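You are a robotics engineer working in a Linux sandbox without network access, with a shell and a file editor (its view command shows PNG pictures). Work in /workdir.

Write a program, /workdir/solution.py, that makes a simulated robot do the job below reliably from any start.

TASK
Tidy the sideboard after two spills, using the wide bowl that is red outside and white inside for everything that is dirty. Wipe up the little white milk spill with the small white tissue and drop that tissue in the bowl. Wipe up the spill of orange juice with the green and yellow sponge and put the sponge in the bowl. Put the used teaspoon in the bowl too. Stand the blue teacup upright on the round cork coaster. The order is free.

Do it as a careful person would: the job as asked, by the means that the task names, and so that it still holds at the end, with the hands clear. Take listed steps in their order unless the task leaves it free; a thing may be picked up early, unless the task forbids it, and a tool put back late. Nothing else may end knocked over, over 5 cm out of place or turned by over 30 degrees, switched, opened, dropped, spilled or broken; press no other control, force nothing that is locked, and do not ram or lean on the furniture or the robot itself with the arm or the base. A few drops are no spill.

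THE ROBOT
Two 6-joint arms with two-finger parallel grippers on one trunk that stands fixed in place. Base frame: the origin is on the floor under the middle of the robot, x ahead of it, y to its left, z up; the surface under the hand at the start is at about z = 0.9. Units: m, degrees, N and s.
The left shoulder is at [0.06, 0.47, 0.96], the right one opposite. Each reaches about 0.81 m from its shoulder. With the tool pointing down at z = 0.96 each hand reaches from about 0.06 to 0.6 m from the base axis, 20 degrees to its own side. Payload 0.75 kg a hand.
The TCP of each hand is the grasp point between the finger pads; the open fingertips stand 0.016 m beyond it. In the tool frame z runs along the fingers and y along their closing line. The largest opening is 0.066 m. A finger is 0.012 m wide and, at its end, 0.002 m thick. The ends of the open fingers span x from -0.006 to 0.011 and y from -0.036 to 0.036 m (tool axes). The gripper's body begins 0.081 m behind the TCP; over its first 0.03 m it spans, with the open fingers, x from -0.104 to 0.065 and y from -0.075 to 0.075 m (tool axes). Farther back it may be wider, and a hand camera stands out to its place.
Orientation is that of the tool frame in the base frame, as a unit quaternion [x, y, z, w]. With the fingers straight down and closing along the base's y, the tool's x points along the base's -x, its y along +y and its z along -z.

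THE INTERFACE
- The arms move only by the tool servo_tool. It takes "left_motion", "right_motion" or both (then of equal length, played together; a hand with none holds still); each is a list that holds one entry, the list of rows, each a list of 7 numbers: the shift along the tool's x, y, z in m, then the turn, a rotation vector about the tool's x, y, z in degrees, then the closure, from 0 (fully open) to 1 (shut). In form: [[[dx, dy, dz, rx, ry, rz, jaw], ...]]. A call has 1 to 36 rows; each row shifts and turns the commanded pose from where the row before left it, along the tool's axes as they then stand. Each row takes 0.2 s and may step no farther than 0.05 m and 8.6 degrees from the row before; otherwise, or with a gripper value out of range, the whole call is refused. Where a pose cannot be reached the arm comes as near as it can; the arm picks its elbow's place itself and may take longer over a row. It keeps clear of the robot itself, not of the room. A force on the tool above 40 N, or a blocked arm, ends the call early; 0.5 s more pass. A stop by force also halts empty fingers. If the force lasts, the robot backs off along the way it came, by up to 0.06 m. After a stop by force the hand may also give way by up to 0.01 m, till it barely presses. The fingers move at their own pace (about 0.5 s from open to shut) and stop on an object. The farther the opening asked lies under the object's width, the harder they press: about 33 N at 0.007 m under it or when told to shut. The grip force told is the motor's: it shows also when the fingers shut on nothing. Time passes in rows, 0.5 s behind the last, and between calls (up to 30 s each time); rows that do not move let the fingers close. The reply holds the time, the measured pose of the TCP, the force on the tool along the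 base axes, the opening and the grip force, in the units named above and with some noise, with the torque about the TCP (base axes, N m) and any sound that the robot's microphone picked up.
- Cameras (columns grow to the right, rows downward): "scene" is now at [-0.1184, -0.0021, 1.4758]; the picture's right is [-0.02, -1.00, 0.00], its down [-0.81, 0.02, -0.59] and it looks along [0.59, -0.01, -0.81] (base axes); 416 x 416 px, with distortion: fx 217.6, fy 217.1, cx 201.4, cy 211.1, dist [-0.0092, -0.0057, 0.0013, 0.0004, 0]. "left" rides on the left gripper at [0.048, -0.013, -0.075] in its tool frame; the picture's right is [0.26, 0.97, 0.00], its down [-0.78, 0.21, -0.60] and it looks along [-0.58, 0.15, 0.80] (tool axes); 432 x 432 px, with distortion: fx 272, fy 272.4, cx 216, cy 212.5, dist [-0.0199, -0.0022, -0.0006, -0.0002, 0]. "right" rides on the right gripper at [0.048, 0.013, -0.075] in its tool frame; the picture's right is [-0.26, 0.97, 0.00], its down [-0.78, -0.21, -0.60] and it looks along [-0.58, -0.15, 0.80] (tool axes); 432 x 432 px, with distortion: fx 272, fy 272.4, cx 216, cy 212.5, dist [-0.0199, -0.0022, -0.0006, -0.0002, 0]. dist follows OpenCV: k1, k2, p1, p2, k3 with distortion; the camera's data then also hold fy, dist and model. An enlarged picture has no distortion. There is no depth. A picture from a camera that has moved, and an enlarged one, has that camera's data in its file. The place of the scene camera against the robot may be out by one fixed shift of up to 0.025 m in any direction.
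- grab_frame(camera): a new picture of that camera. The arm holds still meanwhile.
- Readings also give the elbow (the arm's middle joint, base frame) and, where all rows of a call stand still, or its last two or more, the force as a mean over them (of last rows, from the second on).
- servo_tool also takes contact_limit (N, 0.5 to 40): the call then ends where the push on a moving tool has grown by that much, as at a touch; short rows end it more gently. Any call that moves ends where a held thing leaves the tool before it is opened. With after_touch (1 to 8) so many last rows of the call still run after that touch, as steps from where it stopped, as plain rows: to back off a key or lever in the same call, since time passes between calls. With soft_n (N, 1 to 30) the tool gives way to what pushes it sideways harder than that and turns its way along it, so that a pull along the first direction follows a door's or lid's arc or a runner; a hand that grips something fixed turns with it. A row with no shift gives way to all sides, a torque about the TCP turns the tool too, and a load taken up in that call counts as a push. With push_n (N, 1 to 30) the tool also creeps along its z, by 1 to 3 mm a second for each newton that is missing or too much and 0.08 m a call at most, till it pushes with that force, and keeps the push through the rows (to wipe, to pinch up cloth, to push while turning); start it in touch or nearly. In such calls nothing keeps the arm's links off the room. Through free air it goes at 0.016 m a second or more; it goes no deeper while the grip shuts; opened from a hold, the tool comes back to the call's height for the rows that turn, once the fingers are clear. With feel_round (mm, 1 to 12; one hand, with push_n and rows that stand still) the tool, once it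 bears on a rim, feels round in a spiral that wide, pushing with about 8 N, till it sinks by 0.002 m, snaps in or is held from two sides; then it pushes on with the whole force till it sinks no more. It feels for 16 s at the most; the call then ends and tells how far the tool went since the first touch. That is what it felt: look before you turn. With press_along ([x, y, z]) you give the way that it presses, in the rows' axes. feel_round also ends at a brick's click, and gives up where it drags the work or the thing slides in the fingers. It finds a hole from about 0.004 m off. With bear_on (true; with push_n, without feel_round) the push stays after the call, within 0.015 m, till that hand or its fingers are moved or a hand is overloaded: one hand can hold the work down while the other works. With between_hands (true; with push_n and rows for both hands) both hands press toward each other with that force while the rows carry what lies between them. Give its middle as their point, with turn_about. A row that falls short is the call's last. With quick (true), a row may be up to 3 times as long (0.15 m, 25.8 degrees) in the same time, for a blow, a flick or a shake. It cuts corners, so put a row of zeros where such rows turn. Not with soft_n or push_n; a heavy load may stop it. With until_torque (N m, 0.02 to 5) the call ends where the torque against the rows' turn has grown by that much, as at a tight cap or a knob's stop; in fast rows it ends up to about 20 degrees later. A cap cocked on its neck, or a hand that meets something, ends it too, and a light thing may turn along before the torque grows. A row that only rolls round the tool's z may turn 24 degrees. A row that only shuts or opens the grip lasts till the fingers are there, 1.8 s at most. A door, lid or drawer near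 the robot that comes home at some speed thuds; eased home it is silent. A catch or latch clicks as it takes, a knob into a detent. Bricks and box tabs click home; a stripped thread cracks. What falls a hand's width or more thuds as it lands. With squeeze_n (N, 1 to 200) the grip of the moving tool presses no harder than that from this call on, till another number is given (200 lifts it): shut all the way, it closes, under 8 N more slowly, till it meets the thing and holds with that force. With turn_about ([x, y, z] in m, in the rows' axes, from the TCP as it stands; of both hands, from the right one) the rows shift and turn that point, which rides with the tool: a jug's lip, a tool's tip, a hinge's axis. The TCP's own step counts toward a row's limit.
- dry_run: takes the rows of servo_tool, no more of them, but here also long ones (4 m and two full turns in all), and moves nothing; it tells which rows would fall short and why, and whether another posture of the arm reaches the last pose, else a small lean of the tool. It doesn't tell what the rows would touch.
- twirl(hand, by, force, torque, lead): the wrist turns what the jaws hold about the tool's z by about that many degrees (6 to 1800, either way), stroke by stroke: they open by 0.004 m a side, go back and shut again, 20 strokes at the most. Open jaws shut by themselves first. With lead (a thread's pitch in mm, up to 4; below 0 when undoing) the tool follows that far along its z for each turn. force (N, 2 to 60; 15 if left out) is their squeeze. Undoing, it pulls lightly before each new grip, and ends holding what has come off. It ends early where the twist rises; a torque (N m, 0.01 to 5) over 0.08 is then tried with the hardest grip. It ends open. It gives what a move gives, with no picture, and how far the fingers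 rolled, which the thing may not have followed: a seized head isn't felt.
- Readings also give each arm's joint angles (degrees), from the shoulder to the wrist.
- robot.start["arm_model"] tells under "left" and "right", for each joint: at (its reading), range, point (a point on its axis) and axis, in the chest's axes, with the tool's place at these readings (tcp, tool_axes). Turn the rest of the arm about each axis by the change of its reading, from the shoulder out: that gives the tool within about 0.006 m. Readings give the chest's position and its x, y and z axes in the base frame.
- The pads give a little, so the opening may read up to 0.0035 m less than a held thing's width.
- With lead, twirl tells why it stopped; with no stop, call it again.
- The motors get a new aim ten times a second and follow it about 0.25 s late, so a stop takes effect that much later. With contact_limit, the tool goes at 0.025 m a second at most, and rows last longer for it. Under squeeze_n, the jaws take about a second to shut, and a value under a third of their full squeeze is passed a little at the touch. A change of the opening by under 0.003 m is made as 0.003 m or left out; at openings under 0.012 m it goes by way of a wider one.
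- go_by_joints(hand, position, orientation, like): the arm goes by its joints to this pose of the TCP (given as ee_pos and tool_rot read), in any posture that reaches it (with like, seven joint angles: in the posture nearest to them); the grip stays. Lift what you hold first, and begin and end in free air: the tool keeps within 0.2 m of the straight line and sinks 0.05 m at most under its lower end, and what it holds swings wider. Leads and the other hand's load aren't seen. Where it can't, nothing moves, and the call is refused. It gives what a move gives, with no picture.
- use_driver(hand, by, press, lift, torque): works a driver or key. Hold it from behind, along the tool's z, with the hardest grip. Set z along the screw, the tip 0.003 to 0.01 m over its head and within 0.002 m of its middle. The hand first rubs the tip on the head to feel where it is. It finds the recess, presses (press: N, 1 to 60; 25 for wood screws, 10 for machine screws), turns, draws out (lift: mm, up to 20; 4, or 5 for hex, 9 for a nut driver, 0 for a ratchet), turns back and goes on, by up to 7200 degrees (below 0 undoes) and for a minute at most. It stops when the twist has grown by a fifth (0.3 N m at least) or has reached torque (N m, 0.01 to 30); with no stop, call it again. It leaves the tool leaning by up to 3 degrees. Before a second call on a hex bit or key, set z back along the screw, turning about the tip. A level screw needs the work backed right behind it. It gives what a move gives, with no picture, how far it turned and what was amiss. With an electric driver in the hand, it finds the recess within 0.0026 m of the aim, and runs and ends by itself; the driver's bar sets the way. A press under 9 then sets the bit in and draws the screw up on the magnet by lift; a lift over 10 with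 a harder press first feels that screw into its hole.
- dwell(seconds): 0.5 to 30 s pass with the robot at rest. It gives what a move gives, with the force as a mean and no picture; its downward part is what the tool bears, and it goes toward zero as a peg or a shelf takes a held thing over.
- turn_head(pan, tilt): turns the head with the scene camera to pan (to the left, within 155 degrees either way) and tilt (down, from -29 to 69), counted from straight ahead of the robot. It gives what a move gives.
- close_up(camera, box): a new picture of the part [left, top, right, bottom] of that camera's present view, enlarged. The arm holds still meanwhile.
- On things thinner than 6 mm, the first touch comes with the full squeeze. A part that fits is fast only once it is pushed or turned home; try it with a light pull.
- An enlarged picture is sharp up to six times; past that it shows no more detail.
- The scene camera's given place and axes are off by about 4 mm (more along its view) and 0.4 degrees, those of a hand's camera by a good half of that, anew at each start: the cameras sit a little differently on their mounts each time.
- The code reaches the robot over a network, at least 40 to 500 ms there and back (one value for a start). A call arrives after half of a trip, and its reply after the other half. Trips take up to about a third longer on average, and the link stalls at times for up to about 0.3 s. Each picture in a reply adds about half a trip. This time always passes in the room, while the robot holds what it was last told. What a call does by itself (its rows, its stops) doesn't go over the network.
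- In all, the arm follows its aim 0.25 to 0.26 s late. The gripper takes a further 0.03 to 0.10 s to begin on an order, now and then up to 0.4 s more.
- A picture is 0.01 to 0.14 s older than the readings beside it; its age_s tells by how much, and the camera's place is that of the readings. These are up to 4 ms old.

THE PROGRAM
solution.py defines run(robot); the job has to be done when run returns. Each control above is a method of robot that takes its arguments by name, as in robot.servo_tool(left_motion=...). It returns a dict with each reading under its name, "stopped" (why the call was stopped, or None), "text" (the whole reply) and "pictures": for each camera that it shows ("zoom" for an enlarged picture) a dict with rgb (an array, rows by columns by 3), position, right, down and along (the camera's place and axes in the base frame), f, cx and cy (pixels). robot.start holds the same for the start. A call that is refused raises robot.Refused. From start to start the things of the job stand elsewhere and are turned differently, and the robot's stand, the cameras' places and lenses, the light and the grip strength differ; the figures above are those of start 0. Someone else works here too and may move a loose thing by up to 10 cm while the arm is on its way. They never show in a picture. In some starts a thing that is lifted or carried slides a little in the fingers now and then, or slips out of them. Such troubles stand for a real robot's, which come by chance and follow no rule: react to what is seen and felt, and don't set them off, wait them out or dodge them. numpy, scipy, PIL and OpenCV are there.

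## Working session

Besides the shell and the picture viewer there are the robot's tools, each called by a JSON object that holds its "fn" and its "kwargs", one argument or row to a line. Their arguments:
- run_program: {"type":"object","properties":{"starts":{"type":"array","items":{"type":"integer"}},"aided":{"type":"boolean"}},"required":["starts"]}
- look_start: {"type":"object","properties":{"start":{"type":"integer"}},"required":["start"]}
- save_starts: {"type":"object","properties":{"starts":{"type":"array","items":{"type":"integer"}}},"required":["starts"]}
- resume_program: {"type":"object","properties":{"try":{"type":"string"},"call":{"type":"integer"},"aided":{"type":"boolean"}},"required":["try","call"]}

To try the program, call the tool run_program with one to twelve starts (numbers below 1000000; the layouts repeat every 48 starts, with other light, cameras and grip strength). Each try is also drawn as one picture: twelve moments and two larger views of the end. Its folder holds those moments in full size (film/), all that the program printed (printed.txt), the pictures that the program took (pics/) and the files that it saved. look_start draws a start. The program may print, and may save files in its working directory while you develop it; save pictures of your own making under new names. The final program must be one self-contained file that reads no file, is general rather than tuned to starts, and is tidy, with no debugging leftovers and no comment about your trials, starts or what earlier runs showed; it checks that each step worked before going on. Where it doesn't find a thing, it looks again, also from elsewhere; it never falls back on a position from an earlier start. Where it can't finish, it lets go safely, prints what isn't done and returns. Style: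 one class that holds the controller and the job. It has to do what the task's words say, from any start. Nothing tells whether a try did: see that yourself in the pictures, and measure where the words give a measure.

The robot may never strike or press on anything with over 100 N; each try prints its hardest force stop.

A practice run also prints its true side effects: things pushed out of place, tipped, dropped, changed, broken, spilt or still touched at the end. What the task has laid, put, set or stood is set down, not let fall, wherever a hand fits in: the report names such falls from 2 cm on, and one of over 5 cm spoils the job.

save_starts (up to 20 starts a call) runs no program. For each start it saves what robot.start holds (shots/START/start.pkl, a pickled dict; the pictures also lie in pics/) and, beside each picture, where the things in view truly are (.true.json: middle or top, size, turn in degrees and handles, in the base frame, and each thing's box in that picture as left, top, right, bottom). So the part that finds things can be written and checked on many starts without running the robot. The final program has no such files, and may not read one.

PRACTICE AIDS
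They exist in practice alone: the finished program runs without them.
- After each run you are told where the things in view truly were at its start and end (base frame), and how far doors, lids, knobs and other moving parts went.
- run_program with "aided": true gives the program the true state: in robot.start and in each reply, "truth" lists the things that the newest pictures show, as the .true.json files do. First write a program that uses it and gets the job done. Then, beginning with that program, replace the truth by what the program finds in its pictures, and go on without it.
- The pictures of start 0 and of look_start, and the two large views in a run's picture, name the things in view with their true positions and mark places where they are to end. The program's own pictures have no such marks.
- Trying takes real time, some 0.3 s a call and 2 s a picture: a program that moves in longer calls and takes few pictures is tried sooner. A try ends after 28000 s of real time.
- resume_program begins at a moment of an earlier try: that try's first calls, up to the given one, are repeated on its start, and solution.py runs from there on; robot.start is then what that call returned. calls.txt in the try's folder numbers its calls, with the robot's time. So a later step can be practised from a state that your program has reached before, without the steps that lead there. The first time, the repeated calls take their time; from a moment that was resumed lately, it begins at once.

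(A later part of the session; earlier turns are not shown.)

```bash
        rgb = cv2.GaussianBlur(self.chart(view, view.rgb, TABLE + 0.008), (0, 0), 0.7)
        shown = ndimage.binary_erosion(shown, iterations=2)
        rgb = rgb[tuple(ndimage.distance_transform_edt(~shown, return_distances=False, return_indices=True))]
        ground, beside = (np.float32(cv2.medianBlur(np.uint8(np.clip(rgb, 0, 255)), size)) for size in (31, 15))
        glint = np.maximum(rgb - ground, 0)[..., 2] + 0.7 * np.maximum(ground - rgb, 0)[..., 0]
        glint = np.minimum(glint / (0.35 * ground.mean(2) + 12), 1) * shown
        ovals = cv2.GaussianBlur(glint, (0, 0), 6) - 1.3 * cv2.GaussianBlur(glint, (0, 0), 20)
        streaks = np.minimum(2 * np.abs(np.log((rgb + 10) / (beside + 10))).max(2), 1) * shown
        streaks = cv2.GaussianBlur(streaks, (0, 0), 1)
        peaks = (ovals == cv2.dilate(ovals, np.ones((15, 15)))) & (ovals > 0.1)
        heads = self.places(peaks)[np.argsort(-ovals[peaks])]
        heads = heads[:12] if near is None else heads[np.linalg.norm(heads - near[:2], axis=1) < 0.07]
        heads = (heads[:, None] + np.array(list(product(np.arange(-3, 4) * 0.003, repeat=2)))).reshape(-1, 2)
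        angles = np.arange(0, 2 * np.pi, 2 * DEG)
        along = self.toward(angles)[:, :2]
        eye = self.camera_pose(view)[0]
        slant = ((heads - eye[:2]) / (eye[2] - TABLE))[:, None, None] * np.linspace(0.004, -0.006, 20)[:, None]
        line = heads[:, None, None] + along[:, None] * np.linspace(0.03, 0.11, 20)[:, None] + slant
        aside = (along[:, ::-1] * [-0.012, 0.012])[:, None]
        flanks = np.maximum(self.sample(streaks, line + aside), self.sample(streaks, line - aside))
        ridge = np.minimum(self.sample(streaks, line) - flanks, 0.5).mean(2)
        scores = np.sqrt(np.maximum(ridge, 0) * np.maximum(self.sample(ovals, heads), 0)[:, None])
        if scores.max(initial=0) < (SPOON_FOUND if near is None else SPOON_CONFIRMED):
            return None
        head, angle = np.unravel_index(scores.argmax(), scores.shape)
        return SimpleNamespace(middle=heads[head] + 0.048 * along[angle], yaw=angles[angle] - np.pi)
''')
sub('/workdir/exp/dev.py',"""if n not in self.done)""","""if n not in self.wiped)""")
sub('/workdir/exp/dev.py',"if name == 'survey': tail = ' '.join('%s%s' % (n, self.things[n].round(3)) for n in sorted(self.seen))","if name in ('survey', 'overview'): tail = ' '.join('%s%s%.1f' % (n, self.things[n].round(3), self.seen[n]) for n in sorted(self.seen) if n in self.things and (n in SHAPES) == (name == 'survey')) + (' H%s' % np.degrees(self.handles).round() if name == 'survey' else '')")
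sub('/workdir/exp/dev.py',"if n not in self.wiped)","if n not in self.wiped and name == 'overview')")
sub('/workdir/exp/dev.py',"'survey compare map_room reach_for over_bowl residue in_bowl clear_spoon clear_milk clear_juice stand_cup recover'","'survey overview compare map_room still_there reach_for into_bowl residue clear_spoon clear_milk clear_juice move_cup recover'")
sub('/workdir/exp/dev.py',"done=set(self.done), load","wiped=set(self.wiped), binned=set(self.binned), handles=list(self.handles), room=(self.front, self.jugs), load")
sub('/workdir/exp/dev.py',"balance=dict(self.balance)","whites=dict(self.whites)")
sub('/workdir/exp/dev.py',"say('done', sorted(job.done),","say('done', [n for n in ('spoon', 'tissue', 'sponge', 'cup') if job.finished(n)], sorted(job.wiped),")
sub('/workdir/exp/dev.py',"'' if name == 'map_room' else","'' if name in ('map_room', 'still_there') else")
sub('/workdir/tools/off.py',"job.balance = dict(d['balance']); job.done = set(d['done'])","job.whites = dict(d.get('whites', {})); job.wiped = set(d.get('wiped', ())); job.handles = list(d.get('handles', ()))")
E
python /tmp/e2.py; ./build.sh
cat > exp/plan.py <<'E'
"""offline planning over the truth layouts"""
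import sys,time; sys.path.insert(0,'/workdir/tools')
from off import *
from geo import truth_of
from scipy import ndimage
d0=load('019_start9')[0]; DEG=M.DEG
def mk(i):
    T=truth_of(i); job=job_of(d0); tx=np.array(T['small tissue']['centre'][:2])
    job.front=tx[0]-0.189; job.back=job.front+M.TABLE_DEPTH; job.jugs=[tx+[.15,.72]]
    xs,ys=(M.CHART_ORIGIN[k]+M.CELL*np.arange(M.CHART_SIZE[k]) for k in(0,1))
    tall=(xs>job.back)[:,None]|((ys<tx[1]-0.2)[None]&(xs[:,None]>tx[0]+0.12+0.17*(ys[None]-tx[1]+0.2)))
    job.tall=M.CELL*(ndimage.distance_transform_edt(~tall)-ndimage.distance_transform_edt(tall))
    cs=[x for c in ('scene','left','right') for x in __import__('json').load(open(f'/workdir/shots/{i}/pics/000_{c}.true.json'))['things'] if x['name']=='coaster']
    T.setdefault('coaster',cs[0]) if cs else 0
    job.things={n:true_spot(T,n) for n in TN if TN[n] in T}; job.handles=[job.things['cup'][2]] if 'cup' in job.things else []
    job.things['tissue'][:2]+=[.006,0]
    disc=lambda c,r:SimpleNamespace(points=job.circle(c,r,0)[:,:2],middle=c)
    job.spills={'milk':disc(tx+[.112,.032],.022),'juice':disc(tx+[-.066,.455],.03)}
    return job
def best(o): return min(o,key=lambda o:sum(o.costs)+max(o.costs))
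def f(g,p=None):
    p=g.pose if p is None else p
    return '%s%s h%.0f r%.0f l%.0f'%(g.side[0].upper(),np.round(g.costs).astype(int),np.degrees(M.SideboardJob.wrap(p[3]-M.SideboardJob.bearing(g.side,p))),*np.degrees(p[4:]))
if __name__=='__main__':
  what=sys.argv[1].split(',')
  for i in eval(sys.argv[2]):
    job=mk(i); o=['%2d'%i]; t=time.process_time()
    if 'spoon' in job.things:
        if 'spoon' in what: g=best(job.spoon_grasps()); o.append('spoon '+f(g)+' o%.0f'%(g.opening*1e3))
        del job.things['spoon']
    if 'tissue' in what:
        g=best(job.tissue_grasps()); o.append('tis '+f(g)+' wipe r%.0f l%.0f'%tuple(np.degrees(job.tissue_strokes(g.side,job.spills['milk'].points)[0][0,4:])))
    del job.things['tissue']; job.wiped.add('milk')
    if 'sponge' in job.things:
        if 'sponge' in what:
            g=best(job.sponge_grasps()); p=job.sponge_into_bowl(g.side,job.load_of('sponge',g.inside,job.sponge_balls()),g.end)[0]; o.append('spg '+f(g)+' e%d put r%.0f l%.0f z%.3f'%(g.end,*np.degrees(p[4:]),p[2]))
        del job.things['sponge']
    if 'cup' in what and 'cup' in job.things and 'coaster' in job.things: g=best(job.cup_grasps()); o.append('cup '+f(g)+(' relay%s'%g.relay[:2].round(2) if g.relay is not None else ''))
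    print(' | '.join(o),'%.0fs'%(time.process_time()-t),flush=True)
E
(python exp/plan.py spoon,tissue,sponge,cup "range(0,20)" > /tmp/p1.txt 2>&1 &  python exp/plan.py spoon,tissue,sponge,cup "range(20,40)" > /tmp/p2.txt 2>&1; wait); cat /tmp/p1.txt /tmp/p2.txt
```

```text
1338 clean.py
 0 | spoon L[0 8] h-86 r0 l-10 o42 | tis R[0 1 3] h1 r0 l0 wipe r13 l21 | spg L[1 0 0] h-98 r0 l0 e1 put r0 l-15 z0.975 | cup R[12 16] h-44 r8 l50 4s
 1 | spoon L[0 0] h138 r0 l-10 o42 | tis R[ 0  6 13] h1 r0 l15 wipe r-23 l34 | spg L[0 1 0] h-107 r0 l0 e1 put r0 l-15 z0.975 | cup R[ 0  0  7  7 22] h-2 r-8 l0 relay[ 0.36 -0.08] 4s
 2 | spoon L[0 0] h52 r0 l-10 o42 | tis R[0 3 8] h-2 r0 l5 wipe r16 l26 | spg L[0 0 0] h-100 r0 l0 e1 put r0 l-15 z0.975 | cup R[ 0  0  4  7 22] h-2 r-8 l0 relay[ 0.31 -0.08] 4s
 3 | spoon L[0 0] h-69 r0 l-10 o42 | tis R[0 2 1] h-2 r0 l5 wipe r0 l35 | spg L[0 0 0] h-6 r0 l0 e1 put r0 l-15 z0.975 | cup R[ 0  0  6  4 22] h-2 r-8 l0 relay[ 0.31 -0.08] 5s
 4 | spoon L[0 0] h8 r0 l-10 o42 | tis R[0 8 3] h-2 r0 l5 wipe r-10 l34 | spg L[2 0 0] h-104 r0 l0 e1 put r0 l-15 z0.975 | cup R[ 0  0  2  5 22] h6 r8 l0 relay[ 0.31 -0.04] 5s
 5 | spoon L[ 6 12] h-86 r0 l30 o45 | tis R[0 0 0] h2 r0 l0 wipe r0 l10 | spg L[ 2 13  0] h-81 r0 l0 e1 put r30 l-30 z0.983 | cup R[7 9] h-14 r-8 l40 3s
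 6 | spoon L[0 0] h-12 r0 l10 o42 | tis R[ 2 25 22] h-24 r0 l30 wipe r-15 l43 | spg L[0 0 0] h-123 r0 l0 e1 put r0 l-15 z0.975 | cup L[10  7] h21 r-8 l40 3s
 7 | spoon L[0 0] h-51 r0 l-10 o42 | tis R[ 0  6 13] h1 r0 l15 wipe r-23 l34 | spg L[0 1 0] h-105 r0 l0 e1 put r0 l-15 z0.975 | cup R[ 0  0  5  8 22] h8 r8 l0 relay[ 0.36 -0.08] 4s
 8 | spoon L[0 0] h-81 r0 l10 o42 | tis R[0 3 8] h-2 r0 l5 wipe r16 l26 | spg L[0 0 0] h-107 r0 l0 e1 put r0 l-15 z0.975 | cup R[ 0  0  7  8 22] h5 r8 l0 relay[ 0.35 -0.08] 4s
 9 | spoon L[0 2] h13 r0 l0 o42 | tis R[0 3 7] h-2 r0 l5 wipe r19 l30 | spg L[0 0 0] h-104 r0 l0 e1 put r0 l-15 z0.975 | cup R[ 0  0  7  9 22] h-2 r-8 l0 relay[ 0.31 -0.08] 4s
10 | spoon L[1 2] h7 r0 l0 o42 | tis R[0 3 9] h-2 r0 l5 wipe r10 l34 | spg L[0 0 0] h-105 r0 l0 e1 put r0 l-15 z0.975 | cup R[ 0  0  4  4 22] h-9 r-8 l0 relay[ 0.31 -0.08] 5s
11 | spoon L[0 0] h138 r0 l-10 o42 | tis R[0 3 8] h-2 r0 l5 wipe r16 l26 | spg L[4 0 0] h-2 r0 l10 e1 put r0 l-5 z0.976 | cup L[7 7] h-17 r8 l40 3s
12 | spoon L[1 2] h-76 r0 l10 o45 | tis R[0 1 2] h1 r0 l0 wipe r0 l30 | spg L[0 2 0] h-100 r0 l0 e1 put r15 l-15 z0.977 | cup L[11  8] h-16 r8 l40 3s
13 | spoon L[2 3] h-28 r0 l40 o42 | tis R[0 1 1] h6 r0 l0 wipe r0 l25 | spg L[4 4 0] h12 r0 l10 e1 put r15 l-20 z0.977 | cup R[ 0  0 18  7 22] h7 r8 l0 relay[ 0.31 -0.16] 4s
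14 | spoon L[0 0] h-83 r0 l10 o42 | tis R[0 3 8] h-2 r0 l5 wipe r16 l26 | spg L[0 0 0] h-14 r0 l0 e1 put r0 l-15 z0.975 | cup R[ 0  0  7  8 22] h10 r8 l0 relay[ 0.35 -0.08] 4s
15 | spoon L[0 0] h-31 r0 l-10 o42 | tis R[0 2 5] h-2 r0 l5 wipe r8 l29 | spg L[1 0 0] h-104 r0 l0 e1 put r0 l-15 z0.975 | cup L[4 4] h-17 r8 l30 3s
16 | spoon L[0 8] h139 r0 l-10 o42 | tis R[0 3 8] h-2 r0 l5 wipe r16 l26 | spg L[0 0 0] h-99 r0 l0 e1 put r0 l-15 z0.975 | cup R[ 0  0  4  5 22] h-5 r-8 l0 relay[ 0.31 -0.08] 5s
17 | spoon L[1 0] h-14 r0 l-10 o45 | tis R[ 1 10 10] h-21 r0 l15 wipe r-12 l38 | spg L[2 0 0] h-111 r0 l0 e1 put r0 l-15 z0.975 | cup R[ 0  0  2  3 22] h-8 r-8 l0 relay[ 0.31 -0.04] 5s
18 | spoon L[0 0] h-105 r0 l-10 o42 | tis R[0 2 5] h-2 r0 l5 wipe r10 l34 | spg L[0 0 0] h-103 r0 l0 e1 put r0 l-15 z0.975 | cup R[ 0  0  6  5 22] h8 r8 l0 relay[ 0.31 -0.08] 5s
19 | spoon L[0 2] h38 r0 l0 o42 | tis R[0 1 3] h1 r0 l0 wipe r7 l24 | spg L[0 0 0] h-7 r0 l0 e1 put r0 l-15 z0.975 | cup L[11 11] h-25 r8 l50 4s
20 | spoon L[0 0] h129 r0 l-10 o42 | tis R[0 3 8] h-2 r0 l5 wipe r16 l26 | spg L[3 0 0] h-97 r0 l0 e1 put r0 l-15 z0.975 | cup R[ 0  0  4  4 22] h8 r8 l0 relay[ 0.31 -0.08] 4s
21 | spoon L[6 2] h82 r0 l40 o48 | tis R[0 2 9] h5 r0 l5 wipe r0 l40 | spg L[0 4 0] h-10 r0 l0 e1 put r0 l-30 z0.980 | cup R[ 0  0 11 16 22] h3 r8 l0 relay[ 0.36 -0.12] 4s
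22 | spoon L[36 33] h-38 r12 l30 o55 | tis R[0 0 1] h2 r0 l10 wipe r8 l13 | spg L[16 18  1] h-84 r0 l40 e1 put r30 l25 z0.979 | cup R[4 6] h13 r8 l30 3s
23 | spoon L[0 2] h-29 r0 l0 o42 | tis R[0 1 1] h1 r0 l0 wipe r0 l25 | spg L[0 0 0] h-1 r0 l0 e1 put r0 l-15 z0.975 | cup R[ 0  0 10  7 22] h11 r8 l0 relay[ 0.31 -0.12] 4s
24 | spoon L[0 0] h-11 r0 l-10 o42 | tis R[0 3 8] h-2 r0 l5 wipe r16 l26 | spg L[0 0 0] h-13 r0 l0 e1 put r0 l-15 z0.975 | cup R[ 0  0  4  5 22] h8 r8 l0 relay[ 0.31 -0.08] 4s
25 | spoon L[1 0] h128 r0 l-10 o42 | tis R[ 1 22 22] h6 r0 l25 wipe r-15 l43 | spg L[3 0 0] h-118 r0 l0 e1 put r0 l-15 z0.975 | cup L[4 4] h2 r8 l30 3s
26 | spoon L[0 1] h-120 r0 l-20 o42 | tis R[0 1 2] h1 r0 l0 wipe r0 l30 | spg L[1 2 0] h-97 r0 l0 e1 put r15 l-15 z0.977 | cup R[ 0  0  7  7 22] h8 r8 l0 relay[ 0.31 -0.12] 4s
27 | spoon L[0 2] h25 r0 l0 o42 | tis R[0 1 1] h6 r0 l0 wipe r0 l25 | spg L[0 4 0] h-104 r0 l0 e1 put r0 l-30 z0.980 | cup R[ 0  0 18  7 22] h-12 r-8 l0 relay[ 0.31 -0.16] 4s
28 | spoon L[20  3] h-42 r0 l40 o58 | tis R[0 1 1] h6 r0 l0 wipe r0 l25 | spg L[0 4 0] h-92 r0 l0 e1 put r0 l-30 z0.980 | cup R[ 0  0 15 12 22] h-13 r-8 l0 relay[ 0.31 -0.16] 4s
29 | spoon L[0 1] h-142 r0 l-10 o42 | tis R[0 1 2] h1 r0 l0 wipe r0 l30 | spg L[0 2 0] h-92 r0 l0 e1 put r15 l-15 z0.977 | cup R[ 0  0  7 13 22] h-10 r-8 l0 relay[ 0.31 -0.12] 4s
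30 | spoon L[0 0] h38 r0 l20 o42 | tis R[0 3 8] h-2 r0 l5 wipe r16 l26 | spg L[4 0 0] h-100 r0 l10 e1 put r0 l-5 z0.976 | cup R[ 0  0  8  7 22] h-6 r-8 l0 relay[ 0.31 -0.12] 4s
31 | spoon L[1 0] h-17 r0 l30 o42 | tis R[ 1 25 22] h6 r0 l25 wipe r-15 l43 | spg L[0 0 0] h-119 r0 l0 e1 put r0 l-15 z0.975 | cup L[4 4] h15 r-8 l30 3s
32 | spoon L[20  2] h-48 r0 l40 o58 | tis R[0 3 8] h1 r0 l15 wipe r12 l38 | spg L[1 0 0] h-14 r0 l0 e1 put r0 l-15 z0.975 | cup R[ 0  0  7 14 22] h7 r8 l0 relay[ 0.36 -0.08] 4s
33 | spoon L[0 1] h-109 r0 l-10 o42 | tis R[0 1 2] h1 r0 l0 wipe r0 l30 | spg L[0 2 0] h-96 r0 l0 e1 put r15 l-15 z0.977 | cup R[ 0  0  7  7 22] h3 r8 l0 relay[ 0.31 -0.12] 4s
34 | spoon L[2 3] h-22 r0 l40 o42 | tis R[0 1 1] h6 r0 l0 wipe r0 l25 | spg L[0 4 0] h-89 r0 l0 e1 put r0 l-30 z0.980 | cup R[8 9] h71 r8 l40 3s
35 | spoon L[0 0] h-76 r0 l-10 o42 | tis R[0 3 5] h-2 r0 l5 wipe r8 l29 | spg L[0 0 0] h-103 r0 l0 e1 put r0 l-15 z0.975 | cup R[ 0  0  4  4 22] h-7 r-8 l0 relay[ 0.31 -0.08] 5s
36 | spoon L[ 2 26] h22 r0 l40 o42 | tis R[0 0 1] h2 r0 l5 wipe r4 l14 | spg L[ 4 22  0] h10 r0 l10 e1 put r-30 l-35 z0.987 | cup R[8 7] h33 r-8 l40 3s
37 | spoon L[0 0] h-152 r0 l-10 o42 | tis L[ 6  0 20] h68 r0 l40 wipe r-8 l29 | spg L[0 0 0] h-116 r0 l0 e1 put r0 l-15 z0.975 | cup L[8 7] h-22 r8 l40 3s
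38 | spoon L[0 2] h-49 r0 l0 o42 | tis R[0 1 3] h6 r0 l0 wipe r13 l21 | spg L[1 4 0] h-91 r0 l0 e1 put r0 l-30 z0.980 | cup R[ 0  0 18  7 22] h-3 r-8 l0 relay[ 0.31 -0.16] 4s
39 | spoon L[0 0] h45 r0 l-10 o42 | tis R[0 3 8] h-2 r0 l5 wipe r16 l26 | spg L[0 0 0] h-100 r0 l0 e1 put r0 l-15 z0.975 | cup R[ 0  0  4  4 22] h-9 r-8 l0 relay[ 0.31 -0.08] 5s
```

{"fn": "run_program", "kwargs": {
  "starts": [54,70,50,53],
  "aided": true
}}

```text
start 54: the program ran to its end; ended at 1063 s after 681 calls; force stops 9, the hardest at 44 N; side effects: none; picture: runs/020_start54/film.png
truly, at the start (base frame, m): small tissue middle [0.409, 0.017, 0.905], its own corners [[0.348, 0.037, 0.9], [0.39, -0.051, 0.9], [0.475, -0.013, 0.906], [0.429, 0.083, 0.9]], 92% lying open; noodle bowl middle [0.37, 0.19, 0.942], turned -90.0 degrees; teaspoon middle [0.549, 0.35, 0.907], turned -26.0 degrees; sponge middle [0.339, 0.368, 0.916]; teacup middle [0.334, -0.136, 0.931], turned -165.0 degrees; coaster top [0.571, 0.19, 0.906], turned -96.0 degrees; purple towel middle [0.578, -0.468, 1.111], its own corners [[0.589, -0.206, 0.903], [0.48, -0.781, 0.906], [0.689, -0.822, 1.101], [0.701, -0.16, 1.101]], 24% lying open; spare vacuum jug middle [0.595, -0.48, 1.067], turned 107.0 degrees; spare vacuum jug middle [0.594, -0.655, 1.055], turned 107.0 degrees; coaster middle [0.571, 0.19, 0.903], turned -96.0 degrees; towel end drawer middle [0.404, -0.53, 0.748], slid to 0.0 (shut 0.0, open 0.268)
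truly, at the end (base frame, m): small tissue middle [0.383, 0.216, 0.922], its own corners [[0.373, 0.225, 0.908], [0.38, 0.225, 0.912], [0.391, 0.229, 0.908], [0.399, 0.222, 0.922]], 17% lying open; noodle bowl middle [0.373, 0.202, 0.942], turned -71.0 degrees; teaspoon middle [0.346, 0.177, 0.951], turned 52.0 degrees; sponge middle [0.309, 0.354, 0.916]; teacup middle [0.552, 0.188, 0.937], turned -132.0 degrees; water jug lid middle [0.552, 0.72, 1.226], turned to -0.0 degrees (shut 0.0, open 80.0); water jug middle [0.532, 0.724, 1.058], turned -11.0 degrees; spare vacuum jug middle [0.594, -0.655, 1.055], turned 107.0 degrees
truly, parts that move: towel end drawer slides from 0 (shut) to 268 (open) mm: 0 at the start, 0 to 0 on the way, 0 at the end; water jug lid turns from 0 (shut) to 80 (open) degrees: -0 at the start, -0 to -0 on the way, -0 at the end; jug end drawer slides from 0 (shut) to 268 (open) mm: 0 at the start, 0 to 0 on the way, 0 at the end; centre drawer slides from 0 (shut) to 268 (open) mm: 0 at the start, 0 to 0 on the way, 0 at the end
Not done: the juice is not wiped up.
Not done: the sponge is not in its place, as the left arm met something.
Not done: the cup is not in its place, as the coaster was not found.

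start 70: the program ran to its end; ended at 458 s after 303 calls; force stops 0; side effects: none; picture: runs/020_start70/film.png
truly, at the start (base frame, m): small tissue middle [0.409, -0.283, 0.905], its own corners [[0.348, -0.263, 0.9], [0.39, -0.351, 0.9], [0.475, -0.313, 0.906], [0.429, -0.217, 0.9]], 92% lying open; noodle bowl middle [0.37, -0.115, 0.942], turned 178.0 degrees; teaspoon middle [0.571, 0.066, 0.907], turned 68.0 degrees; sponge middle [0.319, 0.058, 0.916]; teacup middle [0.277, -0.393, 0.931], turned 113.0 degrees; water jug lid middle [0.552, 0.42, 1.226], turned to -0.0 degrees (shut 0.0, open 80.0); water jug middle [0.533, 0.423, 1.058], turned -11.0 degrees; coaster middle [0.539, -0.096, 0.903], turned -94.0 degrees; centre drawer middle [0.404, -0.289, 0.748], slid to 0.0 (shut 0.0, open 0.268)
truly, at the end (base frame, m): small tissue middle [0.366, -0.089, 0.915], its own corners [[0.346, -0.078, 0.921], [0.358, -0.117, 0.911], [0.403, -0.109, 0.932], [0.369, -0.076, 0.916]], 20% lying open; noodle bowl middle [0.368, -0.113, 0.942], turned 177.0 degrees; teaspoon middle [0.362, -0.141, 0.947], turned 72.0 degrees; sponge middle [0.375, -0.118, 0.957]; teacup middle [0.525, -0.088, 0.937], turned 144.0 degrees; coaster top [0.539, -0.096, 0.906], turned -94.0 degrees; purple towel middle [0.577, -0.768, 1.111], its own corners [[0.589, -0.506, 0.903], [0.48, -1.081, 0.906], [0.689, -1.122, 1.101], [0.701, -0.46, 1.101]], 24% lying open; water jug lid middle [0.552, 0.42, 1.226], turned to -0.0 degrees (shut 0.0, open 80.0)
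truly, parts that move: water jug lid turns from 0 (shut) to 80 (open) degrees: -0 at the start, -0 to -0 on the way, -0 at the end; centre drawer slides from 0 (shut) to 268 (open) mm: 0 at the start, 0 to 0 on the way, 0 at the end; jug end drawer slides from 0 (shut) to 268 (open) mm: 0 at the start, 0 to 0 on the way, 0 at the end

start 50: the program ran to its end; ended at 696 s after 560 calls; force stops 0; side effects: none; picture: runs/020_start50/film.png
truly, at the start (base frame, m): small tissue middle [0.409, -0.083, 0.905], its own corners [[0.348, -0.063, 0.9], [0.39, -0.151, 0.9], [0.475, -0.113, 0.906], [0.429, -0.017, 0.9]], 92% lying open; noodle bowl middle [0.37, 0.09, 0.942], turned -90.0 degrees; teaspoon middle [0.422, 0.249, 0.907], turned -159.0 degrees; sponge middle [0.279, 0.252, 0.916]; teacup middle [0.324, -0.213, 0.931], turned -16.0 degrees; coaster top [0.612, 0.156, 0.906], turned -77.0 degrees; purple towel middle [0.578, -0.568, 1.111], its own corners [[0.589, -0.306, 0.903], [0.48, -0.881, 0.906], [0.689, -0.922, 1.101], [0.701, -0.26, 1.101]], 24% lying open; spare vacuum jug middle [0.595, -0.405, 1.067], turned 107.0 degrees; spare vacuum jug middle [0.595, -0.58, 1.067], turned 107.0 degrees; spare vacuum jug middle [0.594, -0.755, 1.055], turned 107.0 degrees; coaster middle [0.612, 0.156, 0.903], turned -77.0 degrees
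truly, at the end (base frame, m): small tissue middle [0.368, 0.062, 0.924], its own corners [[0.365, 0.081, 0.908], [0.349, 0.049, 0.93], [0.396, 0.036, 0.946], [0.369, 0.103, 0.932]], 22% lying open; noodle bowl middle [0.37, 0.09, 0.942], turned -90.0 degrees; teaspoon middle [0.401, 0.097, 0.949], turned -171.0 degrees; sponge middle [0.36, 0.091, 0.958]; teacup middle [0.608, 0.151, 0.937], turned -65.0 degrees; coaster top [0.611, 0.161, 0.906], turned -77.0 degrees; water jug lid middle [0.552, 0.62, 1.226], turned to -0.0 degrees (shut 0.0, open 80.0); water jug middle [0.532, 0.624, 1.058], turned -11.0 degrees; purple towel middle [0.578, -0.568, 1.111], its own corners [[0.589, -0.306, 0.903], [0.48, -0.881, 0.906], [0.689, -0.922, 1.101], [0.701, -0.26, 1.101]], 24% lying open; spare vacuum jug middle [0.595, -0.58, 1.067], turned 107.0 degrees; spare vacuum jug middle [0.594, -0.755, 1.055], turned 107.0 degrees
truly, parts that move: water jug lid turns from 0 (shut) to 80 (open) degrees: -0 at the start, -0 to -0 on the way, -0 at the end; jug end drawer slides from 0 (shut) to 268 (open) mm: 0 at the start, 0 to 0 on the way, 0 at the end; centre drawer slides from 0 (shut) to 268 (open) mm: 0 at the start, 0 to 0 on the way, 0 at the end
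Not done: the cup is not in its place, as it didn't end as it should.

start 53: the program ran to its end; ended at 380 s after 314 calls; force stops 0; side effects: none; picture: runs/020_start53/film.png
truly, at the start (base frame, m): small tissue middle [0.409, -0.283, 0.905], its own corners [[0.348, -0.263, 0.9], [0.39, -0.351, 0.9], [0.475, -0.313, 0.906], [0.429, -0.217, 0.9]], 92% lying open; noodle bowl middle [0.313, -0.104, 0.942], turned -1.0 degrees; teaspoon middle [0.484, 0.173, 0.907], turned -111.0 degrees; sponge middle [0.298, 0.049, 0.916]; teacup middle [0.287, -0.317, 0.931], turned -97.0 degrees; coaster top [0.579, -0.056, 0.906], turned 98.0 degrees; water jug lid middle [0.552, 0.42, 1.226], turned to -0.0 degrees (shut 0.0, open 80.0); water jug middle [0.532, 0.424, 1.058], turned -11.0 degrees; coaster middle [0.579, -0.056, 0.903], turned 98.0 degrees; centre drawer middle [0.404, -0.289, 0.748], slid to 0.0 (shut 0.0, open 0.268)
truly, at the end (base frame, m): small tissue middle [0.295, -0.083, 0.925], its own corners [[0.269, -0.09, 0.935], [0.31, -0.107, 0.943], [0.299, -0.08, 0.908], [0.28, -0.083, 0.919]], 13% lying open; noodle bowl middle [0.312, -0.104, 0.942], turned -3.0 degrees; teaspoon middle [0.281, -0.095, 0.948], turned 6.0 degrees; sponge middle [0.319, -0.109, 0.958]; teacup middle [0.571, -0.072, 0.937], turned -84.0 degrees; coaster top [0.581, -0.055, 0.906], turned 98.0 degrees; purple towel middle [0.578, -0.768, 1.111], its own corners [[0.589, -0.506, 0.903], [0.48, -1.081, 0.906], [0.689, -1.122, 1.101], [0.701, -0.46, 1.101]], 24% lying open; spare vacuum jug middle [0.595, -0.78, 1.067], turned 107.0 degrees; water jug lid middle [0.552, 0.42, 1.226], turned to -0.0 degrees (shut 0.0, open 80.0)
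truly, parts that move: water jug lid turns from 0 (shut) to 80 (open) degrees: -0 at the start, -0 to -0 on the way, -0 at the end; centre drawer slides from 0 (shut) to 268 (open) mm: 0 at the start, 0 to 0 on the way, 0 at the end; jug end drawer slides from 0 (shut) to 268 (open) mm: 0 at the start, 0 to 0 on the way, 0 at the end
```

```bash
cd /workdir; for s in 54 70 50 53; do echo "== $s"; grep -E '!!|stop:|text:|^done|residue|still_there' runs/020_start$s/log.txt | cut -c1-200 | head -40; done
```

```text
== 54
  78.2 #73 still_there  -> True
  90.4 #83 !! take: RuntimeError('the jaws shut beside the spoon')
 112.2 #97 still_there  -> True
 155.8 #132 still_there  -> True
 214.9 #169 residue milk -> []
 246.0 #191 still_there  -> True
   stop: stopped in row 4 (left hand): the force on the tool passed its limit at 42 N (the readings are from after the stop); the commanded pose is now the measured one | ['stopped in row 4 (left hand
 282.2 #213 !! line: RuntimeError('the left arm met something')
 321.1 #238 still_there  -> True
   stop: stopped in row 4 (left hand): the force on the tool passed its limit at 44 N (the readings are from after the stop); the commanded pose is now the measured one | ['stopped in row 4 (left hand
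 330.6 #246 !! line: RuntimeError('the left arm met something')
 350.6 #260 still_there  -> True
   stop: stopped in row 5 (left hand): the force on the tool passed its limit at 40 N (the readings are from after the stop); the commanded pose is now the measured one | ['stopped in row 5 (left hand
 359.3 #267 !! line: RuntimeError('the left arm met something')
 380.1 #281 still_there  -> True
 433.4 #321 still_there  -> True
 521.7 #375 !! move_cup: RuntimeError('the coaster was not found')
 534.3 #385 still_there  -> True
   stop: stopped in row 5 (left hand): the force on the tool passed its limit at 40 N (the readings are from after the stop); the commanded pose is now the measured one | ['stopped in row 5 (left hand
 542.6 #391 !! line: RuntimeError('the left arm met something')
 563.2 #405 still_there  -> True
   stop: stopped in row 5 (left hand): the force on the tool passed its limit at 40 N (the readings are from after the stop); the commanded pose is now the measured one | ['stopped in row 5 (left hand
 571.6 #411 !! line: RuntimeError('the left arm met something')
 592.1 #425 still_there  -> True
   stop: stopped in row 4 (left hand): the force on the tool passed its limit at 40 N (the readings are from after the stop); the commanded pose is now the measured one | ['stopped in row 4 (left hand
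 600.5 #431 !! line: RuntimeError('the left arm met something')
 668.5 #465 !! move_cup: RuntimeError('the coaster was not found')
 728.0 #495 !! move_cup: RuntimeError('the coaster was not found')
 788.1 #525 !! move_cup: RuntimeError('the coaster was not found')
 800.8 #535 still_there  -> True
   stop: stopped in row 5 (left hand): the force on the tool passed its limit at 40 N (the readings are from after the stop); the commanded pose is now the measured one | ['stopped in row 5 (left hand
 809.7 #542 !! line: RuntimeError('the left arm met something')
 830.1 #556 still_there  -> True
   stop: stopped in row 5 (left hand): the force on the tool passed its limit at 42 N (the readings are from after the stop); the commanded pose is now the measured one | ['stopped in row 5 (left hand
 839.3 #563 !! line: RuntimeError('the left arm met something')
 860.0 #577 still_there  -> True
   stop: stopped in row 6 (left hand): the force on the tool passed its limit at 40 N (the readings are from after the stop); the commanded pose is now the measured one | ['stopped in row 6 (left hand
 868.5 #583 !! line: RuntimeError('the left arm met something')
 936.8 #617 !! move_cup: RuntimeError('the coaster was not found')
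 997.5 #647 !! move_cup: RuntimeError('the coaster was not found')
== 70
  94.5 #73 still_there  -> False
 111.5 #83 still_there  -> False
 129.2 #96 !! take: RuntimeError('the jaws shut beside the spoon')
 154.1 #110 still_there  -> False
 171.1 #120 still_there  -> False
 232.9 #157 still_there  -> True
 288.1 #196 residue milk -> []
 326.3 #219 still_there  -> True
 372.7 #250 residue juice -> []
 411.2 #273 still_there  -> True
done ['spoon', 'tissue', 'sponge', 'cup'] ['juice', 'milk'] cpu 38
== 50
  73.4 #73 still_there  -> True
 121.4 #110 still_there  -> True
 168.0 #148 residue milk -> []
 200.7 #170 still_there  -> True
 247.3 #204 residue juice -> []
 281.1 #228 still_there  -> True
 329.0 #265 still_there  -> True
 382.8 #302 still_there  -> True
 428.7 #340 still_there  -> True
 473.7 #376 still_there  -> True
 519.9 #413 still_there  -> True
 566.1 #452 still_there  -> True
 613.5 #491 still_there  -> True
 660.4 #530 still_there  -> True
done ['spoon', 'tissue', 'sponge'] ['juice', 'milk'] cpu 53
== 53
  74.2 #73 still_there  -> True
 123.5 #108 still_there  -> True
 169.2 #146 residue milk -> []
 200.0 #169 still_there  -> True
 242.5 #201 residue juice -> arr(13, 2)
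 256.5 #214 residue juice -> []
 284.9 #234 still_there  -> False
 296.4 #244 still_there  -> False
 344.6 #282 still_there  -> True
done ['spoon', 'tissue', 'sponge', 'cup'] ['juice', 'milk'] cpu 30
```

View /workdir/runs/020_start54/film.png

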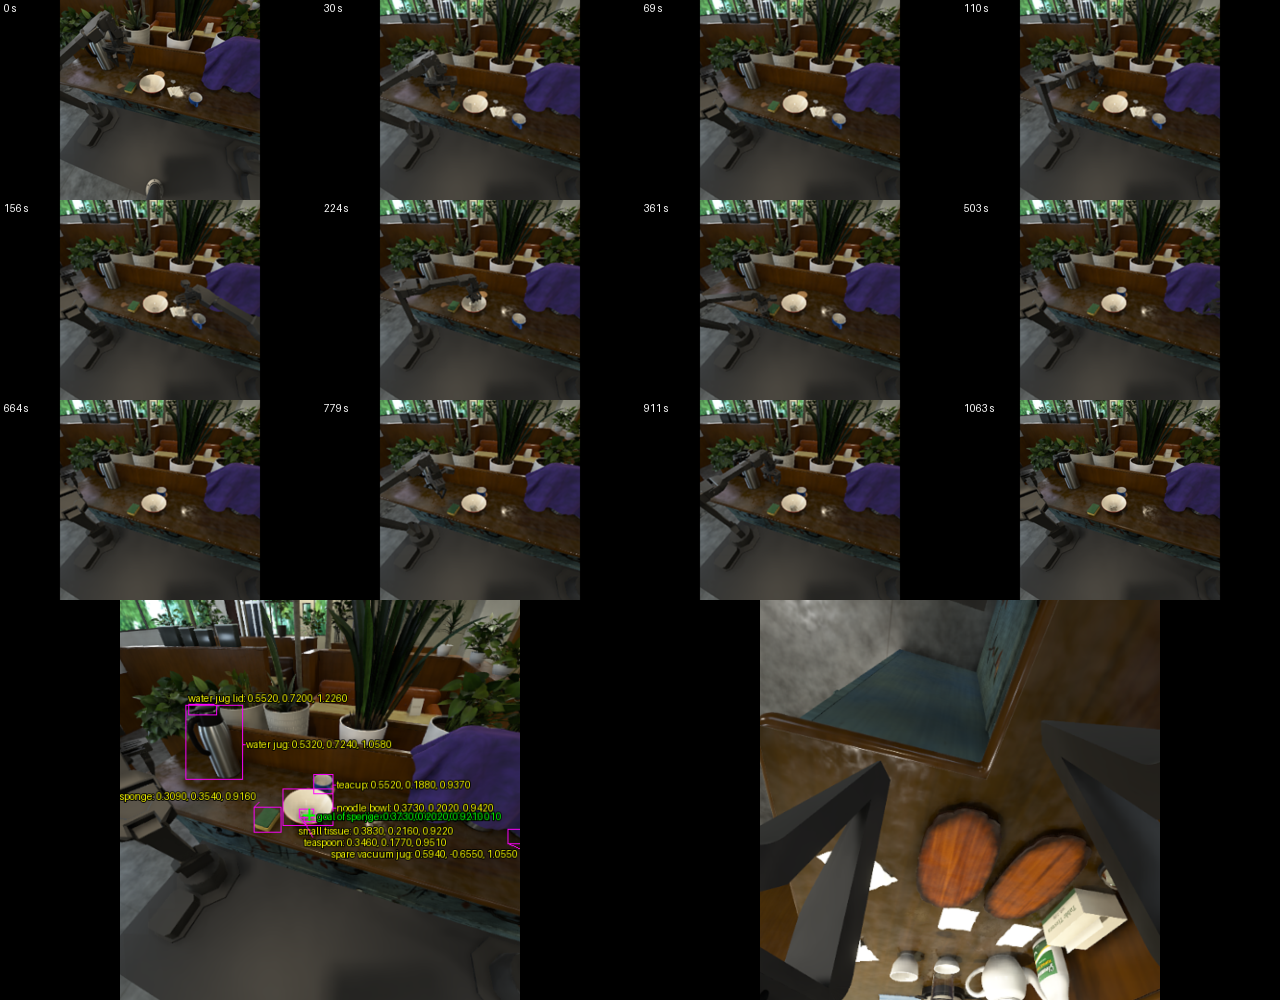

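```bash
cd /workdir; awk '{n=substr($2,2)+0} n>=185 && n<=247' runs/020_start54/log.txt | cut -c1-230; awk '$1>=193 && $1<=214' runs/020_start54/moves.txt
```

```text
 234.7 #185 survey  -> bowl[0.376 0.204 0.038]1.0 coaster[ 0.571  0.191 -0.501]0.8 cup[ 0.347 -0.131  0.039]1.0 sponge[ 0.34   0.37  -0.031]1.0 H[-168.] 
 234.7 #185 overview  ->  juice[0.346 0.474]24
 244.4 #186 travel left [0.387 0.399 1.031 h223 r0 l0] ->  @[0.385 0.402 1.032 h-136 r1 l-0] g0.0661 F[-5.  1.  1.]
 244.4 #189 survey  -> bowl[ 0.376  0.204 -0.018]1.0 coaster[ 0.571  0.191 -0.046]0.8 cup[ 0.347 -0.131 -0.039]1.0 sponge[ 0.34   0.37  -0.033]1.0 H[-168.] 
 246.0 #191 compare left -> scene [ 0.1  0.4 -0.3 23.5 -4.6  3.9] arm [-0.6 -0.3 -0.4  2.1 -1.4  0.7] n30
 246.0 #191 still_there  -> True
 248.9 #192 travel left [0.391 0.398 0.971 h223 r0 l0] (sponge) ->  @[0.391 0.400 0.975 h-137 r1 l-1] g0.0661 F[ 1. -0.  8.]
 248.9 #192 reach_for sponge  -> {side=left end=1 opening=0.066 pose=[0.391 0.398 0.921 h223 r0 l0] inside=[0.368 0.377 0.921 h223 r0 l0] costs=(0.039, 0.286, 0.274)} cpu3.3
 250.5 #193 line left [0.391 0.398 0.933 h223 r0 l0] 0.010 ->  @[0.392 0.399 0.936 h-137 r1 l-0] g0.0661 F[ 3. -2.  8.]
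 253.0 #196 descend left [0.391 0.398 0.921 h223 r0 l0] ->  @[0.390 0.398 0.921 h-137 r0 l0] g0.0661 F[ 2. -1.  8.]
 254.8 #197 line left [0.368 0.377 0.921 h223 r0 l0] 0.006 ->  @[0.375 0.385 0.921 h-138 r0 l-1] g0.0661 F[20.  4. 13.]
 261.4 #201 lift left 0.050 ->  @[0.351 0.367 0.964 h-136 r-2 l3] g0.0101 F[  1.   1. -10.]
 261.4 #201 take left sponge 200 ((0.344, 0.370, 0.916, 0.045)) ->  @[0.351 0.367 0.964 h-136 r-2 l3] g0.0101 F[  1.   1. -10.]
 266.9 #202 travel left [0.351 0.430 0.971 h0 r0 l-15] ->  @[0.348 0.430 0.969 h-1 r-0 l-14] g0.0098 F[-14.   1.  -3.]
 269.1 #204 line left [0.351 0.430 0.933 h0 r0 l-15] 0.010 ->  @[0.355 0.430 0.936 h1 r-0 l-14] g0.0098 F[ 2. -0.  9.]
 272.2 #208 descend left [0.351 0.430 0.921 h0 r0 l-15] ->  @[0.352 0.429 0.921 h0 r-0 l-14] g0.0098 F[ 4.  0. 18.]
 274.8 #209 line left [0.351 0.524 0.921 h0 r0 l-15] 0.010 ->  @[0.352 0.506 0.921 h-1 r-2 l-14] g0.0090 F[ -5. -16.  14.]
 276.4 #210 line left [0.316 0.524 0.921 h0 r0 l-15] 0.010 ->  @[0.328 0.517 0.921 h-1 r-0 l-12] g0.0095 F[26. -5. 21.]
 278.8 #211 line left [0.316 0.430 0.921 h0 r0 l-15] 0.010 ->  @[0.323 0.445 0.921 h1 r2 l-13] g0.0090 F[ 4. 18. 20.]
 281.0 #212 line left [0.316 0.524 0.921 h0 r0 l-15] 0.010 ->  @[0.320 0.509 0.921 h-1 r-2 l-13] g0.0078 F[ -6. -15.  14.]
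 282.2 #213 !! line: RuntimeError('the left arm met something')
 283.7 #214 lift left 0.040 ->  @[0.320 0.510 0.957 h-1 r-1 l-16] g0.0084 F[  0.  -0. -10.]
 289.6 #215 travel left [0.363 0.373 0.971 h-136 r0 l0] (coaster) ->  @[0.356 0.374 0.968 h-136 r-0 l0] g0.0084 F[-8.  4. -6.]
 291.8 #217 line left [0.363 0.373 0.938 h-136 r0 l0] 0.010 ->  @[0.367 0.369 0.944 h-137 r1 l-0] g0.0084 F[ 2. -2.  7.]
 297.5 #224 descend left [0.363 0.373 0.921 h-136 r0 l0] ->  @[0.360 0.375 0.921 h-136 r-1 l1] g0.0084 F[-5.  2. -3.]
 301.8 #226 lift left 0.090 ->  @[0.356 0.375 1.007 h-136 r-3 l2] g0.0395 F[ -1.  -0. -10.]
 301.8 #226 let_go left 0.040 ->  @[0.356 0.375 1.007 h-136 r-3 l2] g0.0395 F[ -1.  -0. -10.]
 301.8 #226 recover  -> 
 305.5 #228 lift left 0.090 ->  @[0.353 0.376 1.095 h-136 r-5 l3] g0.0395 F[-2.  2. -9.]
 305.5 #228 let_go left 0.040 ->  @[0.353 0.376 1.095 h-136 r-5 l3] g0.0395 F[-2.  2. -9.]
 305.5 #228 recover  -> 
 312.8 #229 travel left [0.170 0.660 1.160 h60 r0 l0] ->  @[0.165 0.661 1.152 h60 r-1 l-1] g0.0395 F[ 2.  2. -7.]
 312.8 #232 survey  -> bowl[ 0.377  0.205 -0.069]1.0 coaster[0.573 0.191 0.13 ]0.8 cup[ 0.348 -0.131 -0.017]1.0 sponge[ 0.313  0.356 -0.062]1.0 H[-168.] 
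 312.8 #232 overview  ->  juice[0.346 0.474]24
 319.5 #233 travel left [0.269 0.389 1.032 h311 r0 l10] ->  @[0.265 0.390 1.034 h-48 r0 l10] g0.0655 F[12. -2.  7.]
 319.5 #236 survey  -> bowl[ 0.377  0.205 -0.033]1.0 coaster[ 0.573  0.191 -0.194]0.8 cup[ 0.348 -0.131 -0.029]1.0 sponge[ 0.313  0.356 -0.064]1.0 H[-168.] 
 321.1 #238 compare left -> scene [ 0.1  0.4 -0.3 23.7 -4.8  3.8] arm [-0.6 -0.3 -0.4  2.1 -1.4  0.7] n32
 321.1 #238 still_there  -> True
 323.8 #239 travel left [0.270 0.389 0.972 h311 r0 l10] (sponge) ->  @[0.265 0.388 0.978 h-49 r1 l11] g0.0655 F[-0.  0.  8.]
 323.8 #239 reach_for sponge  -> {side=left end=1 opening=0.066 pose=[0.270 0.389 0.922 h311 r0 l10] inside=[0.290 0.365 0.922 h311 r0 l10] costs=(3.613, 0.030, 0.030)}
 326.1 #241 line left [0.270 0.389 0.934 h311 r0 l10] 0.010 ->  @[0.272 0.388 0.940 h-49 r-0 l10] g0.0655 F[ 0. -0.  8.]
 329.3 #245 descend left [0.270 0.389 0.922 h311 r0 l10] ->  @[0.270 0.389 0.922 h-49 r-0 l10] g0.0655 F[-3.  0. 13.]
 330.6 #246 !! line: RuntimeError('the left arm met something')
193 250.5 l rows 5 [0.392 0.399 0.936 h-137 r1 l-0] lead [0. 0. 0. 0. 0. 0.] F [ 3. -2.  8.] g0.0661
194 251.3 l rows 1 [0.393 0.398 0.931 h-137 r1 l-0] lead [-0. -0.  0.  0.  0.  0.] F [3. 1. 7.] g0.0661
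195 252.1 l rows 1 [0.391 0.399 0.926 h-137 r0 l-0] lead [-1. -0.  0.  0.  1.  0.] F [3. 1. 7.] g0.0661
196 253.0 l rows 1 [0.390 0.398 0.921 h-137 r0 l0] lead [-2. -0.  0.  1.  1.  0.] F [ 2. -1.  8.] g0.0661
197 254.8 l rows 6 [0.375 0.385 0.921 h-138 r0 l-1] lead [-2. -0. -3.  1.  1.  0.] F [20.  4. 13.] g0.0661
198 255.6 l rows 1 [0.370 0.378 0.921 h-137 r0 l-0] lead [-9. -8. -3. -0.  2.  0.] F [19.  4. 12.] g0.0661
199 258.4 l rows 4 [0.363 0.373 0.921 h-136 r0 l0] lead [-9. -8. -3. -0.  2.  0.] F [ 9.  0. 13.] g0.0109
200 259.8 l rows 4 [0.363 0.373 0.921 h-136 r0 l0] lead [-9. -8. -3. -0.  2.  0.] F [ 8. -0. 13.] g0.0106
201 261.4 l rows 5 [0.351 0.367 0.964 h-136 r-2 l3] lead [-9. -8.  5. -0.  2.  0.] F [  1.   1. -10.] g0.0101
202 266.9 l rows 24 [0.348 0.430 0.969 h-1 r-0 l-14] lead [0. 0. 0. 0. 0. 0.] F [-14.   1.  -3.] g0.0098
203 267.7 l rows 1 [0.349 0.430 0.967 h0 r-0 l-15] lead [ 3. -1.  0.  0.  0.  1.] F [-14.   1.  -2.] g0.0098
204 269.1 l rows 4 [0.355 0.430 0.936 h1 r-0 l-14] lead [ 3. -1.  0.  0.  0.  1.] F [ 2. -0.  9.] g0.0098
205 269.9 l rows 1 [0.353 0.430 0.931 h0 r-0 l-14] lead [ 2. -1.  0.  1.  1.  0.] F [-1.  1.  6.] g0.0098
206 270.6 l rows 1 [0.353 0.430 0.926 h1 r-0 l-14] lead [ 1. -1.  0.  1.  1.  0.] F [ 2.  1. 10.] g0.0098
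207 271.4 l rows 1 [0.352 0.429 0.922 h0 r-0 l-14] lead [-0. -1.  0.  1.  1. -0.] F [ 2.  1. 13.] g0.0098
208 272.2 l rows 1 [0.352 0.429 0.921 h0 r-0 l-14] lead [-1. -1.  0.  1.  1. -0.] F [ 4.  0. 18.] g0.0098
209 274.8 l rows 10 [0.352 0.506 0.921 h-1 r-2 l-14] lead [-1. -1. -6.  1.  1. -0.] F [ -5. -16.  14.] g0.0090
210 276.4 l rows 5 [0.328 0.517 0.921 h-1 r-0 l-12] lead [-1. -1. -6.  1.  1. -0.] F [26. -5. 21.] g0.0095
211 278.8 l rows 9 [0.323 0.445 0.921 h1 r2 l-13] lead [-1. -1. -6.  1.  1. -0.] F [ 4. 18. 20.] g0.0090
212 281.0 l rows 8 [0.320 0.509 0.921 h-1 r-2 l-13] lead [-1. -1. -6.  1.  1. -0.] F [ -6. -15.  14.] g0.0078
213 282.2 l rows 4 [0.327 0.512 0.921 h-1 r-1 l-15] lead [-1. -1. -6.  1.  1. -0.] F [-3. -1. 11.] g0.0084
214 283.7 l rows 4 [0.320 0.510 0.957 h-1 r-1 l-16] lead [0. 0. 5. 0. 0. 0.] F [  0.  -0. -10.] g0.0084
```

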